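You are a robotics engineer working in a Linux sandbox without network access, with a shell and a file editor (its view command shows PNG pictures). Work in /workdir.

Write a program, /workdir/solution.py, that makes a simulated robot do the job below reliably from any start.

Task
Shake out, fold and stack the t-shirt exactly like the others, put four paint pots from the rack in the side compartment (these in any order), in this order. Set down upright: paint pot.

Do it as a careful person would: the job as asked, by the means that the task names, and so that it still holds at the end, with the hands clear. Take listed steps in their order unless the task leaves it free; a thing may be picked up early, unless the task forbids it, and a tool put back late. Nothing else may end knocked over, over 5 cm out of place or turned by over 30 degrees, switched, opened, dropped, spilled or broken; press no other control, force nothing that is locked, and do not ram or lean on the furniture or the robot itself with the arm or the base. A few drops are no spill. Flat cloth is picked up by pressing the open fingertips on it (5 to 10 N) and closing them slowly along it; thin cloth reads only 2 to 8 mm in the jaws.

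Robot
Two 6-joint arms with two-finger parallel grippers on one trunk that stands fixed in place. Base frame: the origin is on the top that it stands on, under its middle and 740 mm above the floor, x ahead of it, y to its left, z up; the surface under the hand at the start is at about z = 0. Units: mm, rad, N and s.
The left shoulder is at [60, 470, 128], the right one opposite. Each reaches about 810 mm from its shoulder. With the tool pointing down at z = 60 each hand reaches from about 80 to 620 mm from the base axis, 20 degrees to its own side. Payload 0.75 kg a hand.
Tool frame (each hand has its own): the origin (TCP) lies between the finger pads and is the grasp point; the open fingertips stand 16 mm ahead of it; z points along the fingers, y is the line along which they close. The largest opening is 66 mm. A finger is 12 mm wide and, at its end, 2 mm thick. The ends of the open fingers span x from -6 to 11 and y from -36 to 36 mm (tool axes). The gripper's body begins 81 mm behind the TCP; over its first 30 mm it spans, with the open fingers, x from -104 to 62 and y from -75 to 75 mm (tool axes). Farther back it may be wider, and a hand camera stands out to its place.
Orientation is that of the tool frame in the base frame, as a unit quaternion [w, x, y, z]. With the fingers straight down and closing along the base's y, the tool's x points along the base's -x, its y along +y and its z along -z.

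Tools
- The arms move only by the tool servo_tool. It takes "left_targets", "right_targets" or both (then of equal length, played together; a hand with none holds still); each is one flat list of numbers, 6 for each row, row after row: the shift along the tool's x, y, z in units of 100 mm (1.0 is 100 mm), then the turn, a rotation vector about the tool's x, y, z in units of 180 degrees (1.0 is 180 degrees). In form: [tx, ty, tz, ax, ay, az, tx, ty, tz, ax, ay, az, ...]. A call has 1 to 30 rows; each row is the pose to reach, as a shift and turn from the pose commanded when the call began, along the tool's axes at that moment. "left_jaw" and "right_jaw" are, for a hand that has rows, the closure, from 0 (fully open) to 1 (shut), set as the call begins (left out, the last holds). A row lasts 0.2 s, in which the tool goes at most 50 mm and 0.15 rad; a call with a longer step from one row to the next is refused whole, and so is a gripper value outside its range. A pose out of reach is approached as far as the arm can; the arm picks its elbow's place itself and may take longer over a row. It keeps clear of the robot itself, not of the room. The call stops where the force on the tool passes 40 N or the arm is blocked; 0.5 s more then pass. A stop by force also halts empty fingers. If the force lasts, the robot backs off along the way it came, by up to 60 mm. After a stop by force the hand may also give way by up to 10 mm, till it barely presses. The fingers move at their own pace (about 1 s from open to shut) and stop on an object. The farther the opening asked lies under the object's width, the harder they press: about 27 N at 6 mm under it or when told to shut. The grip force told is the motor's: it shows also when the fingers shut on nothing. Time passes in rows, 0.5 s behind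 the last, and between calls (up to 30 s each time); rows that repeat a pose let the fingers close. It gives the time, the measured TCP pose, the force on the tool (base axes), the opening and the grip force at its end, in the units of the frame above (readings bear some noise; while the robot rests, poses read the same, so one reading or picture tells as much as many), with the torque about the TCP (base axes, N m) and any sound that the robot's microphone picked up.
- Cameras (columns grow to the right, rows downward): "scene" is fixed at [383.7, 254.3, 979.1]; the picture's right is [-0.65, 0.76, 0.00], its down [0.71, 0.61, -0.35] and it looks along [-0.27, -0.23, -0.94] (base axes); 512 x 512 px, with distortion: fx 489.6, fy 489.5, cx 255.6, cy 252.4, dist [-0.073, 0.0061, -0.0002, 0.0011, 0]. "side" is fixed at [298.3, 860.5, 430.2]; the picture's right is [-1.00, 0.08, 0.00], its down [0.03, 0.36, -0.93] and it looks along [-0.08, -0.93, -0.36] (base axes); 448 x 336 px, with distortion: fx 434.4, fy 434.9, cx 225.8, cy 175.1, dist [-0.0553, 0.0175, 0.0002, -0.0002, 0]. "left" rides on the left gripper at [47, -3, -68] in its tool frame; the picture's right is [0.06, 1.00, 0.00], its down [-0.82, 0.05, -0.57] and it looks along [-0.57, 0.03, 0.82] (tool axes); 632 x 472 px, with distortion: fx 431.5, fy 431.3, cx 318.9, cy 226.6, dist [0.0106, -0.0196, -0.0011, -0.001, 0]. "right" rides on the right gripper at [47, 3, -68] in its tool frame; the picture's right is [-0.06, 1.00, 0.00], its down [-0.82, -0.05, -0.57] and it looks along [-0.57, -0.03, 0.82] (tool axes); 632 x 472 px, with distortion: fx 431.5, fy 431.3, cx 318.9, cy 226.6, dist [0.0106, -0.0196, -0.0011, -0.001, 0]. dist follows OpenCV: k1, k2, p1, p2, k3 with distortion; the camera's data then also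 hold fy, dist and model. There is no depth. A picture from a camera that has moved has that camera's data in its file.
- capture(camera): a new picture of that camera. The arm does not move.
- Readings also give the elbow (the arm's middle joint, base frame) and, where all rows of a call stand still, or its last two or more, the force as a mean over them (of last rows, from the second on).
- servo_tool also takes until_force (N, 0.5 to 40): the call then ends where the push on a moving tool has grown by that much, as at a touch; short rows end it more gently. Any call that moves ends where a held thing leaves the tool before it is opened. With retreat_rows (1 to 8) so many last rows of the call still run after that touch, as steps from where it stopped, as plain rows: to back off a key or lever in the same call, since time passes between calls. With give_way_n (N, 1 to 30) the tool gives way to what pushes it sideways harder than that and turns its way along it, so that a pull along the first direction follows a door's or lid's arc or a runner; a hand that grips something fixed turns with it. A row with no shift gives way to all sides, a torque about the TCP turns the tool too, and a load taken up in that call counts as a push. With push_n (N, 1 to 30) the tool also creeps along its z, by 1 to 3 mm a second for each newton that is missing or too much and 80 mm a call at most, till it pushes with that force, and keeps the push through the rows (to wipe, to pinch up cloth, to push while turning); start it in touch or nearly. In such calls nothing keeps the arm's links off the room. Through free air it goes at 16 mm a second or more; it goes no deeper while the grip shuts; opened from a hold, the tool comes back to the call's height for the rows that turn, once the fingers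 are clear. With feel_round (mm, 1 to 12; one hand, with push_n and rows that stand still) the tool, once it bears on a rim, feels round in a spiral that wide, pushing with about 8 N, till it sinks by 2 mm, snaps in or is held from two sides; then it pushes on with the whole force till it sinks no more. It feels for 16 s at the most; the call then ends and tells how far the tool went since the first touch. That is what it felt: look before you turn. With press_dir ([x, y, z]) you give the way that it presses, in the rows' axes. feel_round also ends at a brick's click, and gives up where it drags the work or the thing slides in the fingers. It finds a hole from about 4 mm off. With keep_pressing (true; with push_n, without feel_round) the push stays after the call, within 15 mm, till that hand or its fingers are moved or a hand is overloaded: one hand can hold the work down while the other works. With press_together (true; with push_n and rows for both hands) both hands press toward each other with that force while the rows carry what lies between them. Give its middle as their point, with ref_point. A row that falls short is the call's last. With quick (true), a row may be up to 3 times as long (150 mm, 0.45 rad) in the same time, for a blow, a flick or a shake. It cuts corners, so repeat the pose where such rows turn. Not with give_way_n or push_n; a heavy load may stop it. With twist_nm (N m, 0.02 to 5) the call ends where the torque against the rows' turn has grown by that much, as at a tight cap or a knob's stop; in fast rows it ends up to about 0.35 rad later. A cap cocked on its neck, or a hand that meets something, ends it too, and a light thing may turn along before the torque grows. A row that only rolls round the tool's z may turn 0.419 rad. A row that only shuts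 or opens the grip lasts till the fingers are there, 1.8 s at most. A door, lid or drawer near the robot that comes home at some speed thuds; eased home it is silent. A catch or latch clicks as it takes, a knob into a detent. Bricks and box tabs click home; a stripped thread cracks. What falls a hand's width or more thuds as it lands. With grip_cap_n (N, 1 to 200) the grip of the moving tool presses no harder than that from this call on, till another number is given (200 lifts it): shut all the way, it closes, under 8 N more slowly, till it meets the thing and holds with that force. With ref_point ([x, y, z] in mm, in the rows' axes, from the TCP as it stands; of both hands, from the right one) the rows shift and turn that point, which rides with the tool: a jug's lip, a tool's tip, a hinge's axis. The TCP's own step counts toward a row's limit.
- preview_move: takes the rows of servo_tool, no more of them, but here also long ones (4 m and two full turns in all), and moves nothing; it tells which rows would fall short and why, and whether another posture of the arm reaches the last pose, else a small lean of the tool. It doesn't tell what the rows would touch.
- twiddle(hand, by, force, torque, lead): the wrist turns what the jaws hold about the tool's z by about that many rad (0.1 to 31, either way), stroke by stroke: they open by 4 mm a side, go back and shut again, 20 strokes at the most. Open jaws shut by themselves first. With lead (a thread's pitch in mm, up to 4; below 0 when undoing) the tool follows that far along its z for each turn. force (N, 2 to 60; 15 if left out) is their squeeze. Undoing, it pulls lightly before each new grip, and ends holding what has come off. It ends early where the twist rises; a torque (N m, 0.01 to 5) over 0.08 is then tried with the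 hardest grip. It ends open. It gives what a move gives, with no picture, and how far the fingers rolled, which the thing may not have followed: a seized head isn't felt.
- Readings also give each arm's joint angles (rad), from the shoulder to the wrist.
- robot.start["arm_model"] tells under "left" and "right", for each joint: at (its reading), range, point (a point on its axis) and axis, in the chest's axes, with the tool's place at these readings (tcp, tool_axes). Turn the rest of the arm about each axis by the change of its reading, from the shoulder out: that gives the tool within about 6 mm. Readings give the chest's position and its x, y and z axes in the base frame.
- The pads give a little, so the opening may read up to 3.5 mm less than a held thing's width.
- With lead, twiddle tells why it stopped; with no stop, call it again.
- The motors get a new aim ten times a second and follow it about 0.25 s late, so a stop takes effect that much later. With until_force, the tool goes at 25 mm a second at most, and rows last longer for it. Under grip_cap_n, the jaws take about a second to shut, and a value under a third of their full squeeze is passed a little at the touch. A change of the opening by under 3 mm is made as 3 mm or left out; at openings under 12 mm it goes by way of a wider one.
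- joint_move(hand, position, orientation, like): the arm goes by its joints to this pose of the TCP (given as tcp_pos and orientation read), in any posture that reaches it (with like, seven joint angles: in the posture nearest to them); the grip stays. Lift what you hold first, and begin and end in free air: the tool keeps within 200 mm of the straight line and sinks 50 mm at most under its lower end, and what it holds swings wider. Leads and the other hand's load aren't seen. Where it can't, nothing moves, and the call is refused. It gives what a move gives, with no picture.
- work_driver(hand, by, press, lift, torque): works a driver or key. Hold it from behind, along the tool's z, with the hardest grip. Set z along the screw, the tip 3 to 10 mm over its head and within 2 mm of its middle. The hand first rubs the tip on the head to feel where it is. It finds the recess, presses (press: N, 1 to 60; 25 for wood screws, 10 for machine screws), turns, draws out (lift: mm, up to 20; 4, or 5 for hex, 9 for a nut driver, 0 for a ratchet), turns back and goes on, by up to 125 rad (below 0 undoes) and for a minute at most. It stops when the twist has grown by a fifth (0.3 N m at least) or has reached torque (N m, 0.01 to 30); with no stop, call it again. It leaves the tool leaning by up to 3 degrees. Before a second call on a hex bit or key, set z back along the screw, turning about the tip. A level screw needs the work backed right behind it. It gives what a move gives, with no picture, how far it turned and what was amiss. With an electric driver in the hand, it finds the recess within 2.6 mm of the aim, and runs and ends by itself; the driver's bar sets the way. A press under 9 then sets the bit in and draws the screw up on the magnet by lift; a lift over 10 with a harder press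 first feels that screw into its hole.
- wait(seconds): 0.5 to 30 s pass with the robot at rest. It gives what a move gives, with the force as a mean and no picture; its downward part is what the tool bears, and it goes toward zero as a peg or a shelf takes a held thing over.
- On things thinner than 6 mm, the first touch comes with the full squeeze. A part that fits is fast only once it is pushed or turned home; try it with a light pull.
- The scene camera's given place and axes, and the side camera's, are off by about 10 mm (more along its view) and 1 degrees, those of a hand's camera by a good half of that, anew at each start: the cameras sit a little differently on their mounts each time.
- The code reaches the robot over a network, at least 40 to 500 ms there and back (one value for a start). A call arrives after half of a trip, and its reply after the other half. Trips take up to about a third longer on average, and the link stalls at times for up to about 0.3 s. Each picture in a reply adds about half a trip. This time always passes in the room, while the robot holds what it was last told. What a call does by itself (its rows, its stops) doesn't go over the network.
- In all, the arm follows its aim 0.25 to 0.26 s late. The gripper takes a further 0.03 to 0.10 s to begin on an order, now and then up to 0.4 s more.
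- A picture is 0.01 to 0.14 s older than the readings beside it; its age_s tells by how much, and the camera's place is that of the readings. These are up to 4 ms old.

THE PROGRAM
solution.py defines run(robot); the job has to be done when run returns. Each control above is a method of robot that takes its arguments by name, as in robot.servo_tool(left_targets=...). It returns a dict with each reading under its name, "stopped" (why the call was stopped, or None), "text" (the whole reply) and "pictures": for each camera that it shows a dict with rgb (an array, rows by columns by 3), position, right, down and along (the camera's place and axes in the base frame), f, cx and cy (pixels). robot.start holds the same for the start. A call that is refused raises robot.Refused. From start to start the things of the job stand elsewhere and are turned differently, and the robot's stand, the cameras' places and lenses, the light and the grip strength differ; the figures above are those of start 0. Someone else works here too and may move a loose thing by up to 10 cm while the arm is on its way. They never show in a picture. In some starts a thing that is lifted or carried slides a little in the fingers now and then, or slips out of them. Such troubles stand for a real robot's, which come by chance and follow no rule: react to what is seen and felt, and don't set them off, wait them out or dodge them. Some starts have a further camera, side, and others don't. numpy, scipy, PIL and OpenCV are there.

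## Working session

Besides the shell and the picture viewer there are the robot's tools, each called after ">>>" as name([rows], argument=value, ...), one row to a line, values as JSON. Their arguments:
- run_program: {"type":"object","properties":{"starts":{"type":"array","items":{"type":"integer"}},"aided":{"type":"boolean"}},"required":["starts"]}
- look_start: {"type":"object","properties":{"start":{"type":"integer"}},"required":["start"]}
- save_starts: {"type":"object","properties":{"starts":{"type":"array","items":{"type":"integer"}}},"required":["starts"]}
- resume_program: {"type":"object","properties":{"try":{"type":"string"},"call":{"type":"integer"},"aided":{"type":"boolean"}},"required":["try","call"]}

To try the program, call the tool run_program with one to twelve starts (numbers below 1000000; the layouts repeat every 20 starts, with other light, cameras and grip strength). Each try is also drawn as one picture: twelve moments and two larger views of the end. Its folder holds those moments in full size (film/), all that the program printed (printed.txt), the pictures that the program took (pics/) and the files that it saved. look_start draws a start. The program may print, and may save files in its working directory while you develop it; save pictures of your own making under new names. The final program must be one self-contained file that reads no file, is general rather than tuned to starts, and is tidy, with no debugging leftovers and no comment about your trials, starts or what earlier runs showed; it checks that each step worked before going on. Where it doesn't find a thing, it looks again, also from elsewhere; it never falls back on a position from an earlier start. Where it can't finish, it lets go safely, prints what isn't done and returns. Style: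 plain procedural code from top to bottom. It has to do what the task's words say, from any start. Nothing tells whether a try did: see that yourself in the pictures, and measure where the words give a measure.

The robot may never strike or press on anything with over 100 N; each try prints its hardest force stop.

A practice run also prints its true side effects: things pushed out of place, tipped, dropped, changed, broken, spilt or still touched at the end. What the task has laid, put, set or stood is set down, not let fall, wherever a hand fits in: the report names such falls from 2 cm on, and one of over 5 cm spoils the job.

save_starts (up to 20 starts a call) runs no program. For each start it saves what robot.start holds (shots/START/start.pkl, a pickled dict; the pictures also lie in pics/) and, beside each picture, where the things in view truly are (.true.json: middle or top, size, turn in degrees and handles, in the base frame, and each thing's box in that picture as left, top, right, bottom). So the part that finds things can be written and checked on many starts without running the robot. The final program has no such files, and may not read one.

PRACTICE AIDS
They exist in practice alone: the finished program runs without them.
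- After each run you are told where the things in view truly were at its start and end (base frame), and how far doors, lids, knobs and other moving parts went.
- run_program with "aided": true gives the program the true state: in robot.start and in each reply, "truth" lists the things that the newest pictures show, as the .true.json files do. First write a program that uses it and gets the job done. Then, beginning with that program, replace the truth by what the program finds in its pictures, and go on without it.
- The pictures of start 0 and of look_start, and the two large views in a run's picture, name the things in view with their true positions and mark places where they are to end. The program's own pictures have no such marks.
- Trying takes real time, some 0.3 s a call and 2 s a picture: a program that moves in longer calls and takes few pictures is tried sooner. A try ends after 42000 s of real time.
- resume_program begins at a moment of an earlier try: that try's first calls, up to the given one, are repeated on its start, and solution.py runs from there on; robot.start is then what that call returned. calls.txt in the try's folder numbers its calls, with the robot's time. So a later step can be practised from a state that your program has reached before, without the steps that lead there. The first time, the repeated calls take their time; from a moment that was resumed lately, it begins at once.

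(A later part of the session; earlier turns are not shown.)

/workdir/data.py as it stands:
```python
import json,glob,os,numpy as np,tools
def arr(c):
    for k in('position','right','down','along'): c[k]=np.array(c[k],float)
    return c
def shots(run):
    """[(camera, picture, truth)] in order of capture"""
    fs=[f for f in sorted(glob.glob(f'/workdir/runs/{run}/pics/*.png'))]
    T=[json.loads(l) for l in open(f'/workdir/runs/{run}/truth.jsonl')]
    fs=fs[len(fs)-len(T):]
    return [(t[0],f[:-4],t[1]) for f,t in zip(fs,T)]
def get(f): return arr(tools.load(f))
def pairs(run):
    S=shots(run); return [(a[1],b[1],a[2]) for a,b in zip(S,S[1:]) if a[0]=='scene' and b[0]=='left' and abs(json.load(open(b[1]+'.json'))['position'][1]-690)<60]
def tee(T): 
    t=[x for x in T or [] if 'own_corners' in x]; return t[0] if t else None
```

```bash
cd /workdir && cat parts/h_fold.py parts/i_pots.py parts/z_run.py o_a.py
```

```text
# ---------------------------------------------------------------- folding and stacking

FOLD_LINE = 104
LOWER_HALF = 241


def extent(mask, frame, axis, places):
    """The silhouette's two edges along one axis of a frame, near these places on the other axis."""
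    points = local(frame, GRID[mask])
    bands = [points[np.abs(points[:, 1 - axis] - place) < 5, axis] for place in places]
    if not all(len(band) for band in bands):
        raise Setback("the shirt is not where it was laid")
    return np.array([[band.min(), band.max()] for band in bands])


def squared(mask, frame):
    """The frame at the middle of the shirt's straight lower edge, square to it, near a frame that is roughly so."""
    places = np.array([-130, -110, -90, -70, 70, 90, 110, 130])
    slope, offset = np.polyfit(places, extent(mask, frame, 1, places)[:, 1], 1)
    frame = np.r_[placed(frame, [0, offset]), frame[2] + np.degrees(np.arctan(slope))]
    frame[:2] = placed(frame, [extent(mask, frame, 0, [-15, -25, -35]).mean(), 0])
    return frame


def fold_in_half(mask, frame):
    """Lifts the shirt by the middle of both sides and draws it down again with its lower half underneath."""
    places = np.arange(230, 401, 20)
    slope, offset = np.polyfit(places, extent(mask, frame, 0, places).mean(1), 1)
    frame = np.r_[placed(frame, [offset, 0]), frame[2] - np.degrees(np.arctan(slope))]
    middle = np.sort(extent(mask, frame, 1, np.arange(-150, 151, 20))[:, 1])[-3] - LOWER_HALF
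    low, high = extent(mask, frame, 0, [middle])[0]
    right, left = placed(frame, [[low + 16, middle], [high - 16, middle]])
    log('  F hold', frame, right, left, round(radius('right', right)))  # DBG
    pinch({"right": aimed("right", right, frame[2] + 90), "left": aimed("left", left, frame[2] + 90)}, width=32)
    angle, span, _ = hold_line()
    span += 8
    carry((*right, 150, angle, span), (450, 115, 330, 84, span), step=36)
    shake(*HANDS, depth=45)
    peek()  # DBG
    carry((612, 58, 270, 86, span), (612, 58, 185, 86, span), step=36)
    peek()  # DBG
    carry((555, 115, 175, 86, span), (400, 128, 90, 85, span), (205, 138, 32, 84, span), step=36)
    let_go(*HANDS, width=32)


def measure_half():
    mask, known, face_up = survey()
    frame = squared(mask, np.r_[GRID[mask].mean(0), 174])
    log('  half', frame, face_up, extent(mask, frame, 0, [-40, -100, -160, -200]).ravel(), extent(mask, frame, 1, [-150, -104, -55, 0, 55, 104, 150]).ravel())  # DBG
    return mask, frame


def neck_offset(mask, frame):
    """How far across the frame the collar lies, from the two points at its sides."""
    places = np.arange(-110, 111, 2)
    top = extent(mask, frame, 1, places)[:, 0]

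    def prominence(middle):
        return np.interp(middle + np.array([-75, -52, -30, 30, 52, 75]), places, top) @ [1, -2, 1, 1, -2, 1]

    return max(range(-30, 31), key=prominence)


def stack_shirt(mask, frame, pile):
    """Lifts the halved shirt by one fold line and lays it on the pile to and fro, which turns both sides under."""
    shoulder = neck_offset(mask, frame) - 101
    top, bottom = extent(mask, frame, 1, [shoulder])[0, 0], extent(mask, frame, 1, [-86])[0, 1]
    left, right = placed(frame, [[shoulder, top + 18], [-86, bottom - 19]])
    along = toward(frame[2])
    pinch({"right": (*right, azimuth("right", right) - 162, 0), "left": (*left, frame[2] - 270, 0)},
          width={"right": 28, "left": 46}, slide={"right": 0 * along, "left": 8 * along})
    angle, span, _ = hold_line()
    span += 8
    log('  P hold', shoulder, right, left, round(span), round(np.linalg.norm(tcp('left') - tcp('right'))))  # DBG

    def station(left, right):
        """Each hand's distance in from the pile's near edge and its height over the pile."""
        aside, rise = np.subtract(right, left)
        length = np.sqrt(span ** 2 - aside ** 2 - rise ** 2)
        return (*placed(pile, [right[0] - PILE_HALF[0], length / 2 + 11]), PILE_TOP + right[1],
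                pile[2] + 180 - heading([length, aside]), span, np.degrees(np.arcsin(rise / span)))

    carry((*right, 150, angle, span), (260, 150, 400, angle + 20, span), (330, 40, 450, 80, span), step=36)
    shake(*HANDS, depth=50)
    carry(station((-95, 400), (-95, 400)), step=36)
    peek()  # DBG
    carry(station((-8, 327), (52, 355)), step=30)
    peek()  # DBG
    carry(station((176, 164), (243, 208)), step=30)
    peek()  # DBG
    carry(station((85, 112), (108, 135)), station((22, 50), (24, 55)), station((24, 28), (24, 28)), step=30)
    peek()  # DBG
    let_go(*HANDS, width=30)


def closeup():  # DBG
    if state.get('pics'):  # DBG
        look('left'); look('right')  # DBG


def peek():  # DBG
    if state.get('pics'):  # DBG
        look('scene')  # DBG
        try: state['robot'].capture(camera='side'); dbg.N[0] += 1  # DBG
        except state['robot'].Refused: pass  # DBG


# ---------------------------------------------------------------- the pots

COMPARTMENT, COMPARTMENT_HALF = np.array([-127.0, 0]), np.array([42.0, 144])
SLOTS = (46, -4, -54, -104, 100)
OUTLOOKS = ((170, -40, 300, 90, 0), (380, 10, 300, 60, 0))
BOX_FLOOR, GRASP_DEPTH, CARRY_HEIGHT = 4.0, 14.0, 108.0


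def in_compartment(box, spot):
    return np.all(np.abs(local(box, spot) - COMPARTMENT) < COMPARTMENT_HALF - 8)


def hand_view():
    """The right hand's picture, with the camera placed by the wide open fingers that it sees."""
    camera = look("right")
    if "hand_shift" not in state:
        shift = calibrate_hand(camera, tcp("right"), tool_axes("right"))
        log('   hand', state.get('hand_fix'))  # DBG
        if shift is None:
            return camera
        state["hand_shift"] = shift
    return corrected(camera, np.r_[tool_axes("right") @ state["hand_shift"], 0, 0, 0])


def settle(place, step=25):
    """Moves the right hand's TCP to a place by its readings, which trail the command."""
    go({"right": [state["goal"]["right"][:3] + place - tcp("right")]}, step=step)


def pick_pot(colour, spot, others):
    """Centres the right hand on a pot's lid by its camera and grips the pot."""
    def clearance(yaw):
        fingers = spot + np.outer([-42, 42], toward(yaw + 90))
        return min([40.0] + [np.linalg.norm(fingers - other, axis=1).min() for other in others])

    yaw = max((90, 45, 0, 135), key=clearance)
    go({"right": [(*spot, 190, yaw), (*spot, 94, yaw)]}, jaws={"right": 66})
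    lid = measure_lid(hand_view(), colour, np.r_[spot, POT_HEIGHT + 5])
    log('   lid', colour, state.get('lid_fit'))  # DBG
    if lid is None:
        raise Setback(f"the {colour} pot is not where it was")
    settle(lid + [0, 0, 26])
    for depth in (GRASP_DEPTH, GRASP_DEPTH, GRASP_DEPTH, None):
        lid = measure_lid(hand_view(), colour, lid)
        if lid is None:
            raise Setback(f"the {colour} pot is not where it was")
        miss = lid - [0, 0, GRASP_DEPTH] - tcp("right")
        log('   lid', state.get('lid_fit'), 'miss', miss)  # DBG
        if depth is None or np.all(np.abs(miss) < [3, 3, 6]):
            break
        settle(lid - [0, 0, GRASP_DEPTH])
    grip({"right": 0}, grip_cap_n=18)
    if not 25 < opening("right") < 38:
        raise Setback(f"the {colour} pot was not gripped")
    return POT_HEIGHT - (lid[2] - tcp("right")[2])


def place_pot(box, slot, height):
    """Carries the held pot, whose foot is this far below the TCP, round the pile to a slot and sets it down."""
    spot, entry = placed(box, [[COMPARTMENT[0], slot], [COMPARTMENT[0], -185]])
    x, y, z = state["goal"]["right"][:3]
    clear = np.array([x, y]) + 4 * toward(azimuth("right", (x, y)))
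    go({"right": [(*clear, z + 20), (*clear, CARRY_HEIGHT), (*entry, CARRY_HEIGHT, 45), (*spot, CARRY_HEIGHT, box[2]),
                  (*spot, BOX_RIM + height + 8)]})
    if opening("right") < 25:
        raise Setback("the pot slipped from the fingers")
    score, across = rim_score(hand_view()), axes(box[2])[0]
    shift = max(range(-20, 21), key=lambda shift: score(box + np.r_[shift * across, 0]))
    log('   walls', shift, round(score(box + np.r_[shift * across, 0]), 3))  # DBG
    place = np.r_[spot + shift * across, BOX_FLOOR + height]
    settle(place + [0, 0, 20])
    press({"right": place})
    grip({"right": 48})
    go({"right": [(*state["goal"]["right"][:2], 150)]})


def survey_pots(pile):
    """Where each pot stands; those that the scene camera misses are sought with the hand's camera."""
    park()
    scene = look("scene")
    pots = {colour: find_pot(scene, colour, pile) for colour in LID_HUES}
    for outlook in OUTLOOKS:
        if any(spot is None for spot in pots.values()):
            go({"right": [outlook]})
            camera = look("right")
            pots = {colour: find_pot(camera, colour, pile) if spot is None else spot for colour, spot in pots.items()}
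    log('POTS', pots)  # DBG
    return {colour: spot for colour, spot in pots.items() if spot is not None}


def move_pots(box, pile):
    """Puts the pots in the side compartment; returns the colours of those that are not there."""
    filled_slots = {}
    for _ in range(10):
        pots = survey_pots(pile)
        stowed = {colour: local(box, spot)[1] for colour, spot in pots.items() if in_compartment(box, spot)}
        waiting = [colour for colour in pots if colour not in stowed]
        taken = [*stowed.values(), *(slot for colour, slot in filled_slots.items() if colour not in pots)]
        free = [slot for slot in SLOTS if all(abs(slot - other) > 34 for other in taken)]
        if not waiting or not free:
            break
        colour = max(waiting, key=lambda colour: pots[colour][1])
        try:
            place_pot(box, free[0], pick_pot(colour, pots[colour], [pots[other] for other in pots if other != colour]))
            filled_slots[colour] = free[0]
        except Setback as setback:
            log('SETBACK', setback)  # DBG
            grip({"right": 60})
            go({"right": [(*state["goal"]["right"][:2], 190)]})
    return [colour for colour in LID_HUES if colour not in stowed]


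# ---------------------------------------------------------------- the job

def prepare(robot):
    state["robot"] = robot
    state["reading"].update(robot.start)
    state["scene_fix"] = calibrate_scene(robot.start["pictures"]["scene"]) if robot.start["clock"] == 0 else calibrate_scene(dbg.first_scene(robot))
    np.save('fix.npy', state["scene_fix"])  # DBG
    for hand in HANDS:
        adopt_reading(hand)
    for hand in HANDS:
        jump(hand, PARK[hand])


def locate_box():
    """The frames of the box and of the pile in it."""
    park()
    scene = look("scene")
    pile = find_pile(scene)
    box = find_box(scene, pile)
    state["wall"] = placed(box, [-BOX_HALF[0], 0])[1]
    log('BOX', box, 'pile', pile, 'wall', state['wall'])  # DBG
    return box, np.r_[placed(box, PILE_IN_BOX), box[2]]


def run(robot):
    prepare(robot)
    box, pile = locate_box()
    for _ in range(1):
        try:
            stack_shirt(fold_sides(*spread_shirt()), pile)
            park(); look('scene'); go({'right': [(350, -190, 330, 0)]}); look('right'); look('side') if 'side' in robot.start['pictures'] else None  # DBG
            break
        except Setback as setback:
            log('SETBACK', setback)  # DBG
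            recover()
    log('missing', move_pots(box, pile))  # DBG
    park()
def inspect():
    park(); peek(); go({'right': [(200, -200, 330, 0, -6)]}); look('right')
def run(robot):
    prepare(robot); box, pile = locate_box()
    mask, known, face_up = survey(); name, fit, frame = recognise(mask, known); log('ROUND', name, fit, frame, area(mask))
    state['pics'] = True
    if area(mask) > 125000:
        fold_in_half(mask, frame)
    stack_shirt(*measure_half(), pile); inspect()
```

```bash
cd /workdir; cat dbg.py; cat build.py; ls; ls runs | tail -60
```

```text
"""development logging only"""
import numpy as np, json, os, time, pickle
np.set_printoptions(precision=1,suppress=True,linewidth=200,legacy='1.25')
_LOG=open('log.txt','a'); N=[0]; T=[time.time()]
def log(*a): _LOG.write(' '.join(str(np.round(x,2)) if isinstance(x,float) else str(x) for x in a)+'\n'); _LOG.flush()
def startno(): return int(os.getcwd().split('start')[-1].split('_')[0])
def runno(): return int(os.path.basename(os.getcwd()).split('_')[0])
def called(state,name,arguments,r):
    N[0]+=1; dt=time.time()-T[0]; T[0]=time.time()
    if name=='capture':
        c=arguments['camera']; t=[x for x in r.get('truth') or [] if 'own_corners' in x]
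        log(f'#{N[0]} cap',c,*[f"TRUE {np.int32(x['own_corners']).tolist()} {np.int32(x['neck']).tolist()} {x['lies_open']} {x['top_z']}" for x in t])
        with open('truth.jsonl','a') as f: f.write(json.dumps([c,r.get('truth'),N[0]])+'\n')
        return
    s=f"#{N[0]}[{dt:.0f}s] {name[:5]} t={r['clock']:.1f} {(r['stopped'] or '')[:90]}"
    for h in('left','right'):
        p=np.array(r[h+'_tcp_pos']); s+=f" | {h[0]} {np.round(p).astype(int)} e={np.round(p-state['goal'][h][:3]).astype(int)} F={np.int32(r[h+'_contact_force'])} w={r[h+'_gripper_width']}"
    log(s)
    with open('text.txt','a') as f: f.write(f'#{N[0]} '+r['text']+'\n')
def first_scene(robot):
    if robot.start['clock']==0: return robot.start['pictures']['scene']
    return pickle.load(open(f'/workdir/shots/{startno()}/start.pkl','rb'))['pictures']['scene']
"""python build.py [override.py | --final]: parts -> main.py and solution.py"""
import glob,sys,re
src=''.join(open(f).read() for f in sorted(glob.glob('/workdir/parts/*.py'))).rstrip()+'\n'
open('/workdir/main.py','w').write(src)
if sys.argv[1:]==['--final']:
    src=''.join(l for l in src.splitlines(True) if not l.rstrip().endswith('# DBG'))
elif sys.argv[1:]: src+='\n\n'+open(sys.argv[1]).read()
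open('/workdir/solution.py','w').write(src)
__pycache__
all.py
build.py
data.py
dbg.py
dry.py
fin.py
half.py
last.sh
lib.py
lib0.py
lib1.py
log.txt
main.py
mk.py
o_a.py
o_dry.py
o_pots.py
o_prev.py
old_h_fold.py
old_h_fold_D.py
old_h_fold_F2.py
ov.py
parts
pics
runs
shots
show.py
sim
sol007.py
solution.py
stack2.py
start0
t1.py
t10.py
t11.py
t12.py
t13.py
t14.py
t2.py
t3.py
t4.py
t5.py
t6.py
t7.py
t8.py
t9.py
t_arm.py
t_cal.py
tools.py
v
vis.py
zoom.py
005_start4
005_start5
005_start7
005_start8
006_start11
006_start3
007_start0
007_start1
007_start10
007_start11
007_start2
007_start3
007_start4
007_start5
007_start6
007_start7
007_start8
007_start9
008_start0
009_start0
010_start20
010_start21
010_start22
010_start23
010_start24
010_start25
010_start26
010_start27
011_start0
011_start1
011_start10
011_start11
011_start2
011_start3
011_start4
011_start5
011_start6
011_start7
011_start8
011_start9
012_start6
013_start6
014_start6
015_start6
016_start6
017_start6
018_start6
019_start6
020_start6
021_start6
022_start6
023_start8
024_start8
025_start8
026_start8
027_start8
028_start8
029_start8
030_start8
031_start8
```

```bash
cd /workdir && for i in 0 1 2 3 4 5 6 7 8 9 10 11; do echo "== $i"; grep -E "ROUND|SETBACK|far end|stretch|side hold|MISSED|changed" runs/011_start$i/log.txt | cut -c1-150 | grep -v "changed 0" ; done; cat ov.py
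```

```text
== 0
ROUND None 0.0 None area 29828.0 print 124.0 sides {}
   far end [257.8 215.9] 453 714
   stretch 462 542 [2.  3.5 4.3 5.7]
ROUND None 0.77 [292.6 443.6 322.8] area 93564.0 print 12.0 sides {}
   far end [221.3 185. ] 490 675
   stretch 497 537 [4.8 5.2]
ROUND None 0.78 [287.5 435.4 325. ] area 98240.0 print 76.0 sides {}
   far end [259.  183.2] 484 683
   stretch 495 535 [5.  5.7]
ROUND None 0.76 [279.8 441.9 325.6] area 89596.0 print 48.0 sides {}
   far end [206.4 227.4] 453 713
   stretch 464 544 [2.9 4.3 4.8 7. ]
ROUND by sleeve +1 0.8 [309.1 192.9  48.9] area 93764.0 print 4.0 sides {}
ROUND None 0.77 [199.6 326.1 351.8] area 97288.0 print 8.0 sides {}
   far end [228. 234.] 440 724
   stretch 452 532 [3.2 4.6 5.3 5.4]
ROUND None 0.0 None area 72208.0 print 240.0 sides {}
   far end [161.4 204.2] 487 682
   stretch 497 537 [4.8 4.7]
ROUND None 0.0 None area 71948.0 print 8.0 sides {}
   far end [217. 170.] 506 659
   stretch 512 530 [4.]
ROUND by sleeve +1 0.87 [301.2 169.2  47.6] area 103700.0 print 80.0 sides {}
   stretch 451 531 [1.9 3.5 5.  5.1]
SETBACK the shirt would not lie flat
== 1
ROUND None 0.0 None area 29720.0 print 128.0 sides {}
   far end [336.6 238.2] 423 760
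ROUND None 0.0 None area 54308.0 print 12.0 sides {}
   far end [263.2 168. ] 501 670
   stretch 506 526 [4.7]
ROUND by sleeve -1 0.86 [265.3 461.3 326.9] area 99344.0 print 12.0 sides {1: (array([232., 254.]), array([526.6,  81.5]))}
   side hold [232. 254.] [526.6  81.5] -29 346
ROUND None 0.79 [217.1  73.8  68.9] area 140396.0 print 56.0 sides {}
   far end [242.5 171.8] 498 667
   stretch 509 529 [5.8]
ROUND by sleeve +1 0.91 [303.8 167.3  47.8] area 108416.0 print 20.0 sides {}
   stretch 456 516 [2.6 3.2 7.3]
ROUND by the sleeves 0.9 [636.5 315.6 179.8] area 125040.0 print 24.0 sides {-1: (array([508. ,  78.6]), array([197.3, 181.3]))}
   side hold [508.   78.6] [197.3 181.3] 161 320
SETBACK a pose was out of reach
ROUND by the sleeves 0.94 [165.5  47.5  67.8] area 123900.0 print 12.0 sides {-1: (array([ 24., 262.]), array([216., 506.])), 1: (array([447.2,  70.9]
SETBACK a pose was out of reach
ROUND by the sleeves 0.94 [167.1  46.9  68.1] area 123944.0 print 20.0 sides {-1: (array([ 24., 262.]), array([216., 506.])), 1: (array([447.2,  70.9]
SETBACK a pose was out of reach
ROUND by the sleeves 0.94 [166.8  46.9  68. ] area 123940.0 print 20.0 sides {-1: (array([ 24., 262.]), array([216., 506.])), 1: (array([447.2,  70.9]
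SETBACK a pose was out of reach
SETBACK the shirt would not lie flat
== 2
ROUND None 0.0 None area 31532.0 print 152.0 sides {}
   far end [283.7 271. ] 396 774
ROUND None 0.0 None area 45540.0 print 28.0 sides {}
   far end [230.1 207.9] 465 699
   stretch 476 536 [4.3 6.  7.9]
ROUND by the sleeves 0.94 [637.4 351.2 182.9] area 133452.0 print 28.0 sides {-1: (array([531.4,  96.4]), array([201.9, 170.8]))}
   side hold [531.4  96.4] [201.9 170.8] 166 333
ROUND flat 0.85 [221.5  41.   68.9] area 150540.0 print 84.0 sides {-1: (array([ 36.8, 241.1]), array([257.3, 498.5])), 1: (array([497.3,  41.1]), arr
   side hold [ 36.8 241.1] [257.3 498.5] 50 343
ROUND flat 0.87 [246.8  57.3  77.4] area 152132.0 print 32.0 sides {-1: (array([ 31., 232.]), array([262.1, 504.8])), 1: (array([510.6, 101.6]), array
   side hold [ 31. 232.] [262.1 504.8] 50 362
ROUND None 0.79 [491.2 381.5 214.2] area 131032.0 print 80.0 sides {}
   far end [243.4 231.1] 439 725
   stretch 452 532 [3.7 5.4 5.5 7.6]
ROUND by sleeve +1 0.81 [355.3 210.5  50.1] area 96384.0 print 32.0 sides {}
   far end [298.4 263.6] 401 771
ROUND None 0.0 None area 58272.0 print 132.0 sides {}
   far end [226.2 201.4] 474 692
   stretch 481 541 [3.3 4.5 3.8]
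ROUND None 0.0 None area 69660.0 print 32.0 sides {}
   far end [262.5 188. ] 479 688
   stretch 489 529 [3.8 4.9]
SETBACK the shirt would not lie flat
== 3
ROUND None 0.0 None area 29896.0 print 28.0 sides {}
   far end [255.3 227.1] 443 724
   stretch 454 534 [3.  3.7 6.9 7.9]
ROUND None 0.0 None area 63396.0 print 12.0 sides {}
   far end [259.7 233.6] 436 731
   stretch 446 526 [3.5 3.4 4.4 6.3]
ROUND None 0.0 None area 75116.0 print 16.0 sides {}
   far end [264.2 175.9] 491 677
   stretch 498 538 [3. 5.]
ROUND by sleeve -1 0.9 [256.2 462.  327.5] area 110732.0 print 12.0 sides {1: (array([215.1, 215.8]), array([524.6,  93.5]))}
   side hold [215.1 215.8] [524.6  93.5] -22 337
ROUND flat 0.82 [213.1  63.6  80.6] area 140452.0 print 9540.0 sides {1: (array([473.3, 109. ]), array([424.2, 367.3]))}
   side hold [473.3 109. ] [424.2 367.3] 101 260
SETBACK a pose was out of reach
ROUND None 0.79 [252.1  11.5  82.5] area 136152.0 print 24.0 sides {}
   far end [196.6 201.3] 478 685
   stretch 489 529 [4.4 4.7]
ROUND by sleeve -1 0.91 [272.8 463.7 325.6] area 107332.0 print 16.0 sides {1: (array([220.8, 221.9]), array([534.1,  84.2]))}
   side hold [220.8 221.9] [534.1  84.2] -23 343
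ROUND by sleeve +1 0.84 [260.9  84.1  78.7] area 132476.0 print 8996.0 sides {}
   stretch 472 532 [1.4 5.4 8.1]
ROUND flat 0.87 [593.2 339.5 186. ] area 152064.0 print 9880.0 sides {-1: (array([522.9,  86.3]), array([178.1, 146.8]))}
   side hold [522.9  86.3] [178.1 146.8] 170 342
SETBACK the shirt would not lie flat
== 4
ROUND None 0.0 None area 30112.0 print 780.0 sides {}
   far end [283. 208.] 456 714
   stretch 467 527 [3.2 3.5 4.9]
ROUND None 0.76 [289.8 441.7 322.9] area 90468.0 print 44.0 sides {}
   far end [312.1 181.5] 479 699
   stretch 493 533 [4.6 5.1]
ROUND None 0.75 [282.3 442.  326.2] area 93512.0 print 84.0 sides {}
   far end [266.9 201.7] 465 703
   stretch 476 536 [4.3 4.8 5.4]
ROUND by sleeve +1 0.9 [308.8 161.4  45.4] area 105204.0 print 8.0 sides {}
ROUND None 0.79 [370.9 109.3  70.3] area 92032.0 print 36.0 sides {}
   far end [208.9 222. ] 458 708
   stretch 467 527 [3.7 2.9 4.4]
ROUND by sleeve -1 0.83 [293.  475.9 323. ] area 93820.0 print 44.0 sides {1: (array([225.7, 250.7]), array([526.4,  88.2]))}
   side hold [225.7 250.7] [526.4  88.2] -27 347
ROUND flat 0.87 [226.1  92.2  73.4] area 153280.0 print 10068.0 sides {1: (array([500.8, 124. ]), array([451.6, 465.6]))}
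   side hold [500.8 124. ] [451.6 465.6] 97 347
ROUND flat 0.93 [216.1  69.7  74.3] area 164716.0 print 44.0 sides {-1: (array([ 26.9, 225.6]), array([218.4, 547. ])), 1: (array([482.9,  94.3]), arr
   MISSED ['left']
   MISSED ['left']
SETBACK the fingers did not catch the cloth
== 5
ROUND None 0.0 None area 31172.0 print 1292.0 sides {}
   far end [243.  237.2] 435 730
   stretch 448 528 [4.7 4.7 5.4 7.9]
ROUND None 0.8 [656.8 346.4 173.8] area 115840.0 print 32.0 sides {}
   far end [197.3 197.1] 486 681
   stretch 492 532 [4.6 5.5]
ROUND None 0.68 [302.2 177.   44.4] area 80456.0 print 24.0 sides {}
   far end [256.7 210. ] 459 708
   stretch 471 531 [4.3 4.3 5.7]
ROUND by sleeve +1 0.92 [294.  203.9  44.3] area 116224.0 print 52.0 sides {}
   stretch 471 531 [3.  5.5 9. ]
ROUND by the sleeves 0.88 [641.8 368.1 180.7] area 126000.0 print 16.0 sides {-1: (array([531.1, 105.7]), array([207.6, 224.8]))}
   side hold [531.1 105.7] [207.6 224.8] 158 335
ROUND by the sleeves 0.93 [207.6  74.5  71.5] area 134780.0 print 2628.0 sides {-1: (array([ 22.8, 263. ]), array([210.7, 547.1])), 1: (array([480.9, 
   side hold [480.9  93.5] [494.6 442.3] 87 346
ROUND flat 0.9 [187.5  87.2  67.8] area 160076.0 print 44.0 sides {-1: (array([ 24., 274.]), array([211.1, 558.4])), 1: (array([457.4, 107.2]), array(
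   side hold [ 24. 274.] [211.1 558.4] 57 352
ROUND flat 0.89 [216.4  82.7  74.3] area 153040.0 print 32.0 sides {-1: (array([ 35. , 254.9]), array([213.6, 550.6])), 1: (array([485. , 110.5]), arr
   side hold [ 35.  254.9] [213.6 550.6] 58 356
ROUND flat 0.9 [207.3  88.1  74.1] area 154788.0 print 32.0 sides {-1: (array([ 24., 262.]), array([209.6, 549.6])), 1: (array([474.4, 110.9]), array(
   side hold [ 24. 262.] [209.6 549.6] 57 352
SETBACK the shirt would not lie flat
== 6
ROUND None 0.0 None area 29904.0 print 328.0 sides {}
   far end [272.4 223.4] 443 725
   stretch 457 537 [3.1 5.1 5.5 7.8]
ROUND by the sleeves 0.88 [669.9 339.5 172.1] area 116844.0 print 16.0 sides {-1: (array([531.3, 103.8]), array([221.6, 240.8]))}
   side hold [531.3 103.8] [221.6 240.8] 155 335
ROUND flat 0.96 [211.2  64.2  73. ] area 176668.0 print 10108.0 sides {-1: (array([ 24., 246.]), array([212., 522.])), 1: (array([475.9,  78.1]), arra
   side hold [475.9  78.1] [493.5 442.6] 87 360
ROUND flat 0.91 [193.7  67.1  66.4] area 160952.0 print 100.0 sides {-1: (array([ 28.7, 246.4]), array([224.8, 534.3])), 1: (array([459.8,  67.8]), ar
   side hold [ 28.7 246.4] [224.8 534.3] 56 354
ROUND flat 0.93 [204.7  64.4  69.5] area 168932.0 print 56.0 sides {-1: (array([ 24., 236.]), array([214.5, 532.1])), 1: (array([472.6,  75.5]), array
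SETBACK a pose was out of reach
== 7
ROUND None 0.0 None area 29656.0 print 40.0 sides {}
   far end [282.9 235.2] 432 740
   stretch 444 524 [3.3 4.5 5.7 8.8]
ROUND by sleeve -1 0.82 [293.6 484.7 328. ] area 113308.0 print 12.0 sides {1: (array([250.4, 232.3]), array([536., 140.]))}
   side hold [250.4 232.3] [536. 140.] -18 308
SETBACK a pose was out of reach
ROUND flat 0.85 [440.8 397.8 222.5] area 152168.0 print 32.0 sides {}
ROUND None 0.8 [436.7 364.8 209.6] area 142948.0 print 36.0 sides {}
   far end [216.8 161.7] 515 651
   stretch 521 530 [3.8]
ROUND by sleeve -1 0.92 [263.3 454.6 326.5] area 110112.0 print 0.0 sides {1: (array([210.9, 203.8]), array([514. ,  84.6]))}
   side hold [210.9 203.8] [514.   84.6] -21 332
ROUND flat 0.9 [194.8  64.5  71.7] area 155428.0 print 9692.0 sides {-1: (array([ 24., 248.]), array([212., 520.])), 1: (array([458.1,  74.4]), array(
   side hold [458.1  74.4] [447.6 398.5] 91 319
SETBACK a pose was out of reach
ROUND flat 0.88 [181.7  69.5  66.8] area 154492.0 print 64.0 sides {-1: (array([ 24., 272.]), array([214.1, 525.4])), 1: (array([452.6,  77.7]), array
   side hold [ 24. 272.] [214.1 525.4] 54 327
ROUND flat 0.87 [231.3  55.8  76.2] area 155740.0 print 52.0 sides {1: (array([497.2,  86.9]), array([425.1, 361.2]))}
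   side hold [497.2  86.9] [425.1 361.2] 104 284
SETBACK a pose was out of reach
ROUND None 0.79 [322.2 552.6 249.4] area 127264.0 print 5080.0 sides {}
   far end [159.2 202.3] 492 680
   stretch 499 539 [3.3 5.2]
SETBACK the shirt would not lie flat
== 8
ROUND None 0.0 None area 30020.0 print 68.0 sides {}
   far end [234.7 227.3] 447 719
   stretch 457 537 [4.7 4.3 6.4 5.1]
ROUND by sleeve -1 0.91 [300.8 514.3 324.2] area 108076.0 print 44.0 sides {1: (array([234., 254.]), array([533.1, 149.7]))}
   side hold [234. 254.] [533.1 149.7] -18 321
SETBACK a pose was out of reach
ROUND by sleeve +1 0.81 [242.   79.2  75.4] area 136100.0 print 10060.0 sides {}
   stretch 482 542 [3.7 4.5 5.5]
ROUND by the sleeves 0.9 [634.9 345.2 184.4] area 142400.0 print 10560.0 sides {-1: (array([519.7,  79.9]), array([172.9, 165.9]))}
   side hold [519.7  79.9] [172.9 165.9] 166 348
ROUND flat 0.9 [190.2  67.4  68.9] area 159524.0 print 10308.0 sides {-1: (array([ 24., 264.]), array([204., 540.])), 1: (array([468. ,  62.2]), array
   side hold [468.   62.2] [488.2 421.5] 87 354
ROUND flat 0.92 [193.8  66.2  69.3] area 161040.0 print 36.0 sides {-1: (array([ 24., 258.]), array([217.4, 531.3])), 1: (array([458.9,  84.2]), array
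   side hold [ 24. 258.] [217.4 531.3] 55 341
ROUND flat 0.93 [186.1  59.4  69.8] area 164992.0 print 44.0 sides {-1: (array([ 24., 250.]), array([210., 526.])), 1: (array([465.3,  73.1]), array([
SETBACK a pose was out of reach
== 9
ROUND None 0.0 None area 30576.0 print 112.0 sides {}
   far end [247.1 254. ] 418 748
ROUND None 0.0 None area 56488.0 print 36.0 sides {}
   far end [288.1 171.9] 494 681
   stretch 500 540 [3.9 4.4]
ROUND by sleeve -1 0.89 [269.4 485.2 322.6] area 122436.0 print 7748.0 sides {1: (array([208.1, 232.1]), array([523.2,  81.7]))}
   side hold [208.1 232.1] [523.2  81.7] -25 354
ROUND flat 0.93 [214.4  81.6  72.9] area 163952.0 print 48.0 sides {-1: (array([ 28.8, 249.1]), array([219.5, 549.8])), 1: (array([480.2, 106.7]), arr
SETBACK stopped in row 3 (right hand): the force on the tool passed its limit at 40 N (the readings are from after the stop); the commanded pose is no
== 10
ROUND None 0.0 None area 30288.0 print 376.0 sides {}
   far end [205.7 253.6] 427 738
   stretch 442 542 [ 4.2  4.6  5.7  7.6 10.1]
ROUND None 0.0 None area 55928.0 print 4.0 sides {}
   far end [336.  208.5] 455 733
   stretch 464 544 [ 4.8  6.   6.8 10.2]
ROUND by the sleeves 0.82 [668.8 400.9 179.7] area 112400.0 print 4.0 sides {}
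ROUND by the sleeves 0.83 [646. 273. 162.] area 115276.0 print 20.0 sides {-1: (array([489.3,  92.4]), array([193.1, 254.3]))}
   side hold [489.3  92.4] [193.1 254.3] 150 326
ROUND by the sleeves 0.95 [213.4  60.7  72.2] area 133380.0 print 1500.0 sides {-1: (array([ 27. , 251.7]), array([210., 526.])), 1: (array([475.1,  8
SETBACK a pose was out of reach
ROUND by the sleeves 0.95 [213.5  60.7  72.2] area 133348.0 print 1484.0 sides {-1: (array([ 27. , 251.7]), array([210., 526.])), 1: (array([475.1,  8
SETBACK a pose was out of reach
ROUND by the sleeves 0.95 [209.4  60.1  71.6] area 133480.0 print 1484.0 sides {-1: (array([ 24.8, 248.6]), array([210., 526.])), 1: (array([475.2,  8
SETBACK a pose was out of reach
ROUND by the sleeves 0.95 [209.6  60.   71.6] area 133540.0 print 1476.0 sides {-1: (array([ 24.9, 249.4]), array([210., 526.])), 1: (array([475.1,  8
SETBACK a pose was out of reach
ROUND by the sleeves 0.95 [210.6  60.6  71.8] area 133664.0 print 1480.0 sides {-1: (array([ 24.9, 249.5]), array([210., 526.])), 1: (array([475.2,  8
SETBACK a pose was out of reach
SETBACK the shirt would not lie flat
== 11
ROUND None 0.0 None area 30252.0 print 44.0 sides {}
   far end [299.3 257.1] 406 765
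ROUND None 0.0 None area 52588.0 print 20.0 sides {}
   far end [113.9 210.6] 498 683
   stretch 512 530 [5.]
ROUND by sleeve -1 0.9 [273.8 429.3 327.4] area 105200.0 print 40.0 sides {1: (array([245.1, 171.8]), array([528.3,  72.9]))}
   side hold [245.1 171.8] [528.3  72.9] -19 301
SETBACK a pose was out of reach
ROUND None 0.8 [174.2  62.7  65. ] area 142668.0 print 24.0 sides {}
   far end [348.4 214.1] 450 742
   MISSED ['right']
   stretch 463 523 [4.1 6.4 8.2]
ROUND None 0.79 [310.3 218.3  46.3] area 97832.0 print 40.0 sides {}
   far end [279.9 185.5] 478 691
   stretch 489 529 [4.  4.5]
ROUND by sleeve -1 0.91 [259.2 481.1 325.1] area 115084.0 print 3284.0 sides {1: (array([196.4, 232.4]), array([519.6,  76.5]))}
   side hold [196.4 232.4] [519.6  76.5] -25 362
ROUND flat 0.88 [208.6  61.5  68. ] area 158824.0 print 92.0 sides {-1: (array([ 30.6, 238.3]), array([221.2, 535.7])), 1: (array([468.5,  77.5]), arr
   side hold [ 30.6 238.3] [221.2 535.7] 58 361
ROUND flat 0.9 [197.1  70.5  70.5] area 160784.0 print 80.0 sides {-1: (array([ 24., 244.]), array([214.8, 534.3])), 1: (array([460.5,  83.4]), array(
   side hold [ 24. 244.] [214.8 534.3] 57 356
SETBACK stopped in row 2 (right hand): the arm was blocked (forearm on the robot's body); the commanded pose is now the measured one
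SETBACK stopped in row 2 (right hand): the arm was blocked (forearm on the robot's body); the commanded pose is now the measured one
SETBACK the green pot was not gripped
SETBACK the green pot was not gripped
SETBACK the green pot was not gripped
SETBACK the green pot was not gripped
"""python ov.py RUN starts... : one tile per survey (scene + left cam merged)"""
import sys,re,json,numpy as np,cv2,os
from data import *; from tools import tile,save; import main as M
MM=3.6; X,Y=np.meshgrid(640-MM*np.arange(200),720-MM*np.arange(205),indexing='ij'); P=M.at_height(np.stack([X,Y],-1),4.)
def px(p): return (int((720-p[1])/MM),int((640-p[0])/MM))
def warp(c,P=P):
    uv=M.project(c,P).astype(np.float32); h,w=c['rgb'].shape[:2]
    return cv2.remap(c['rgb'],uv[...,0],uv[...,1],cv2.INTER_LINEAR),(uv[...,0]>0)&(uv[...,0]<w-1)&(uv[...,1]>0)&(uv[...,1]<h-1)
def surveys(run):
    S=shots(run); N=[json.loads(l)[2] for l in open(f'runs/{run}/truth.jsonl')]
    return [(n,a[1],b[1],a[2]) for n,a,b in zip(N,S,S[1:]) if a[0]=='scene' and b[0]=='left']
def merged(run,a,b,P=P):
    sc=M.corrected(get(a),np.load(f'runs/{run}/fix.npy')); lf=get(b)
    view=M.from_above(sc,M.classify(sc)); known=M.ndimage.binary_erosion(M.ndimage.binary_closing(view!=0),iterations=2)
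    lf=M.register(lf,M.classify(lf),M.rim_of(M.silhouette(view),known))
    A,ok=warp(sc,P); B,_=warp(lf,P); return np.ascontiguousarray(np.where(ok[...,None],A,B))
if __name__=='__main__':
    ims=[]; W=int(os.environ.get('W',9))
    for s in sys.argv[2:]:
        run=f'{sys.argv[1]}_start{s}'; L=open(f'runs/{run}/log.txt').read().split('\n'); row=[]
        for n,a,b,T in surveys(run)[1:]:
            im=merged(run,a,b); t=tee(T)
            if t:
                for k,p in zip('HhsSN',t['own_corners']+[t['neck']]): cv2.putText(im,k,tuple(np.add(px(p),(-4,4))),0,.4,(255,255,0),1)
            i=[k for k,l in enumerate(L) if l.startswith(f'#{n+1} cap')][0]; txt=' '.join(l for l in L[i+1:i+3] if not l.startswith('#') and 'fits' not in l)
            m=re.match(r'ROUND (.*?) (\d\.\d+)',txt); lab=(m.group(1).replace('by the sleeves','D').replace('by sleeve +1','C').replace('by sleeve -1','B')+' '+m.group(2)) if m else txt.strip()[:9]
            cv2.putText(im,f'{s} #{n} {lab}',(2,196),0,.42,(255,0,0),1); row.append(im)
        ims+=row+[0*row[0]]*(-len(row)%W)
    save(os.environ.get('O','v/a.png'),tile(ims,W))
```

```bash
cd /workdir && W=9 python ov.py 011 0 1 2 3 4 5 && cp v/a.png v/b.png && W=9 python ov.py 011 6 7 8 9 10 11
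```

```text
(no output)
```

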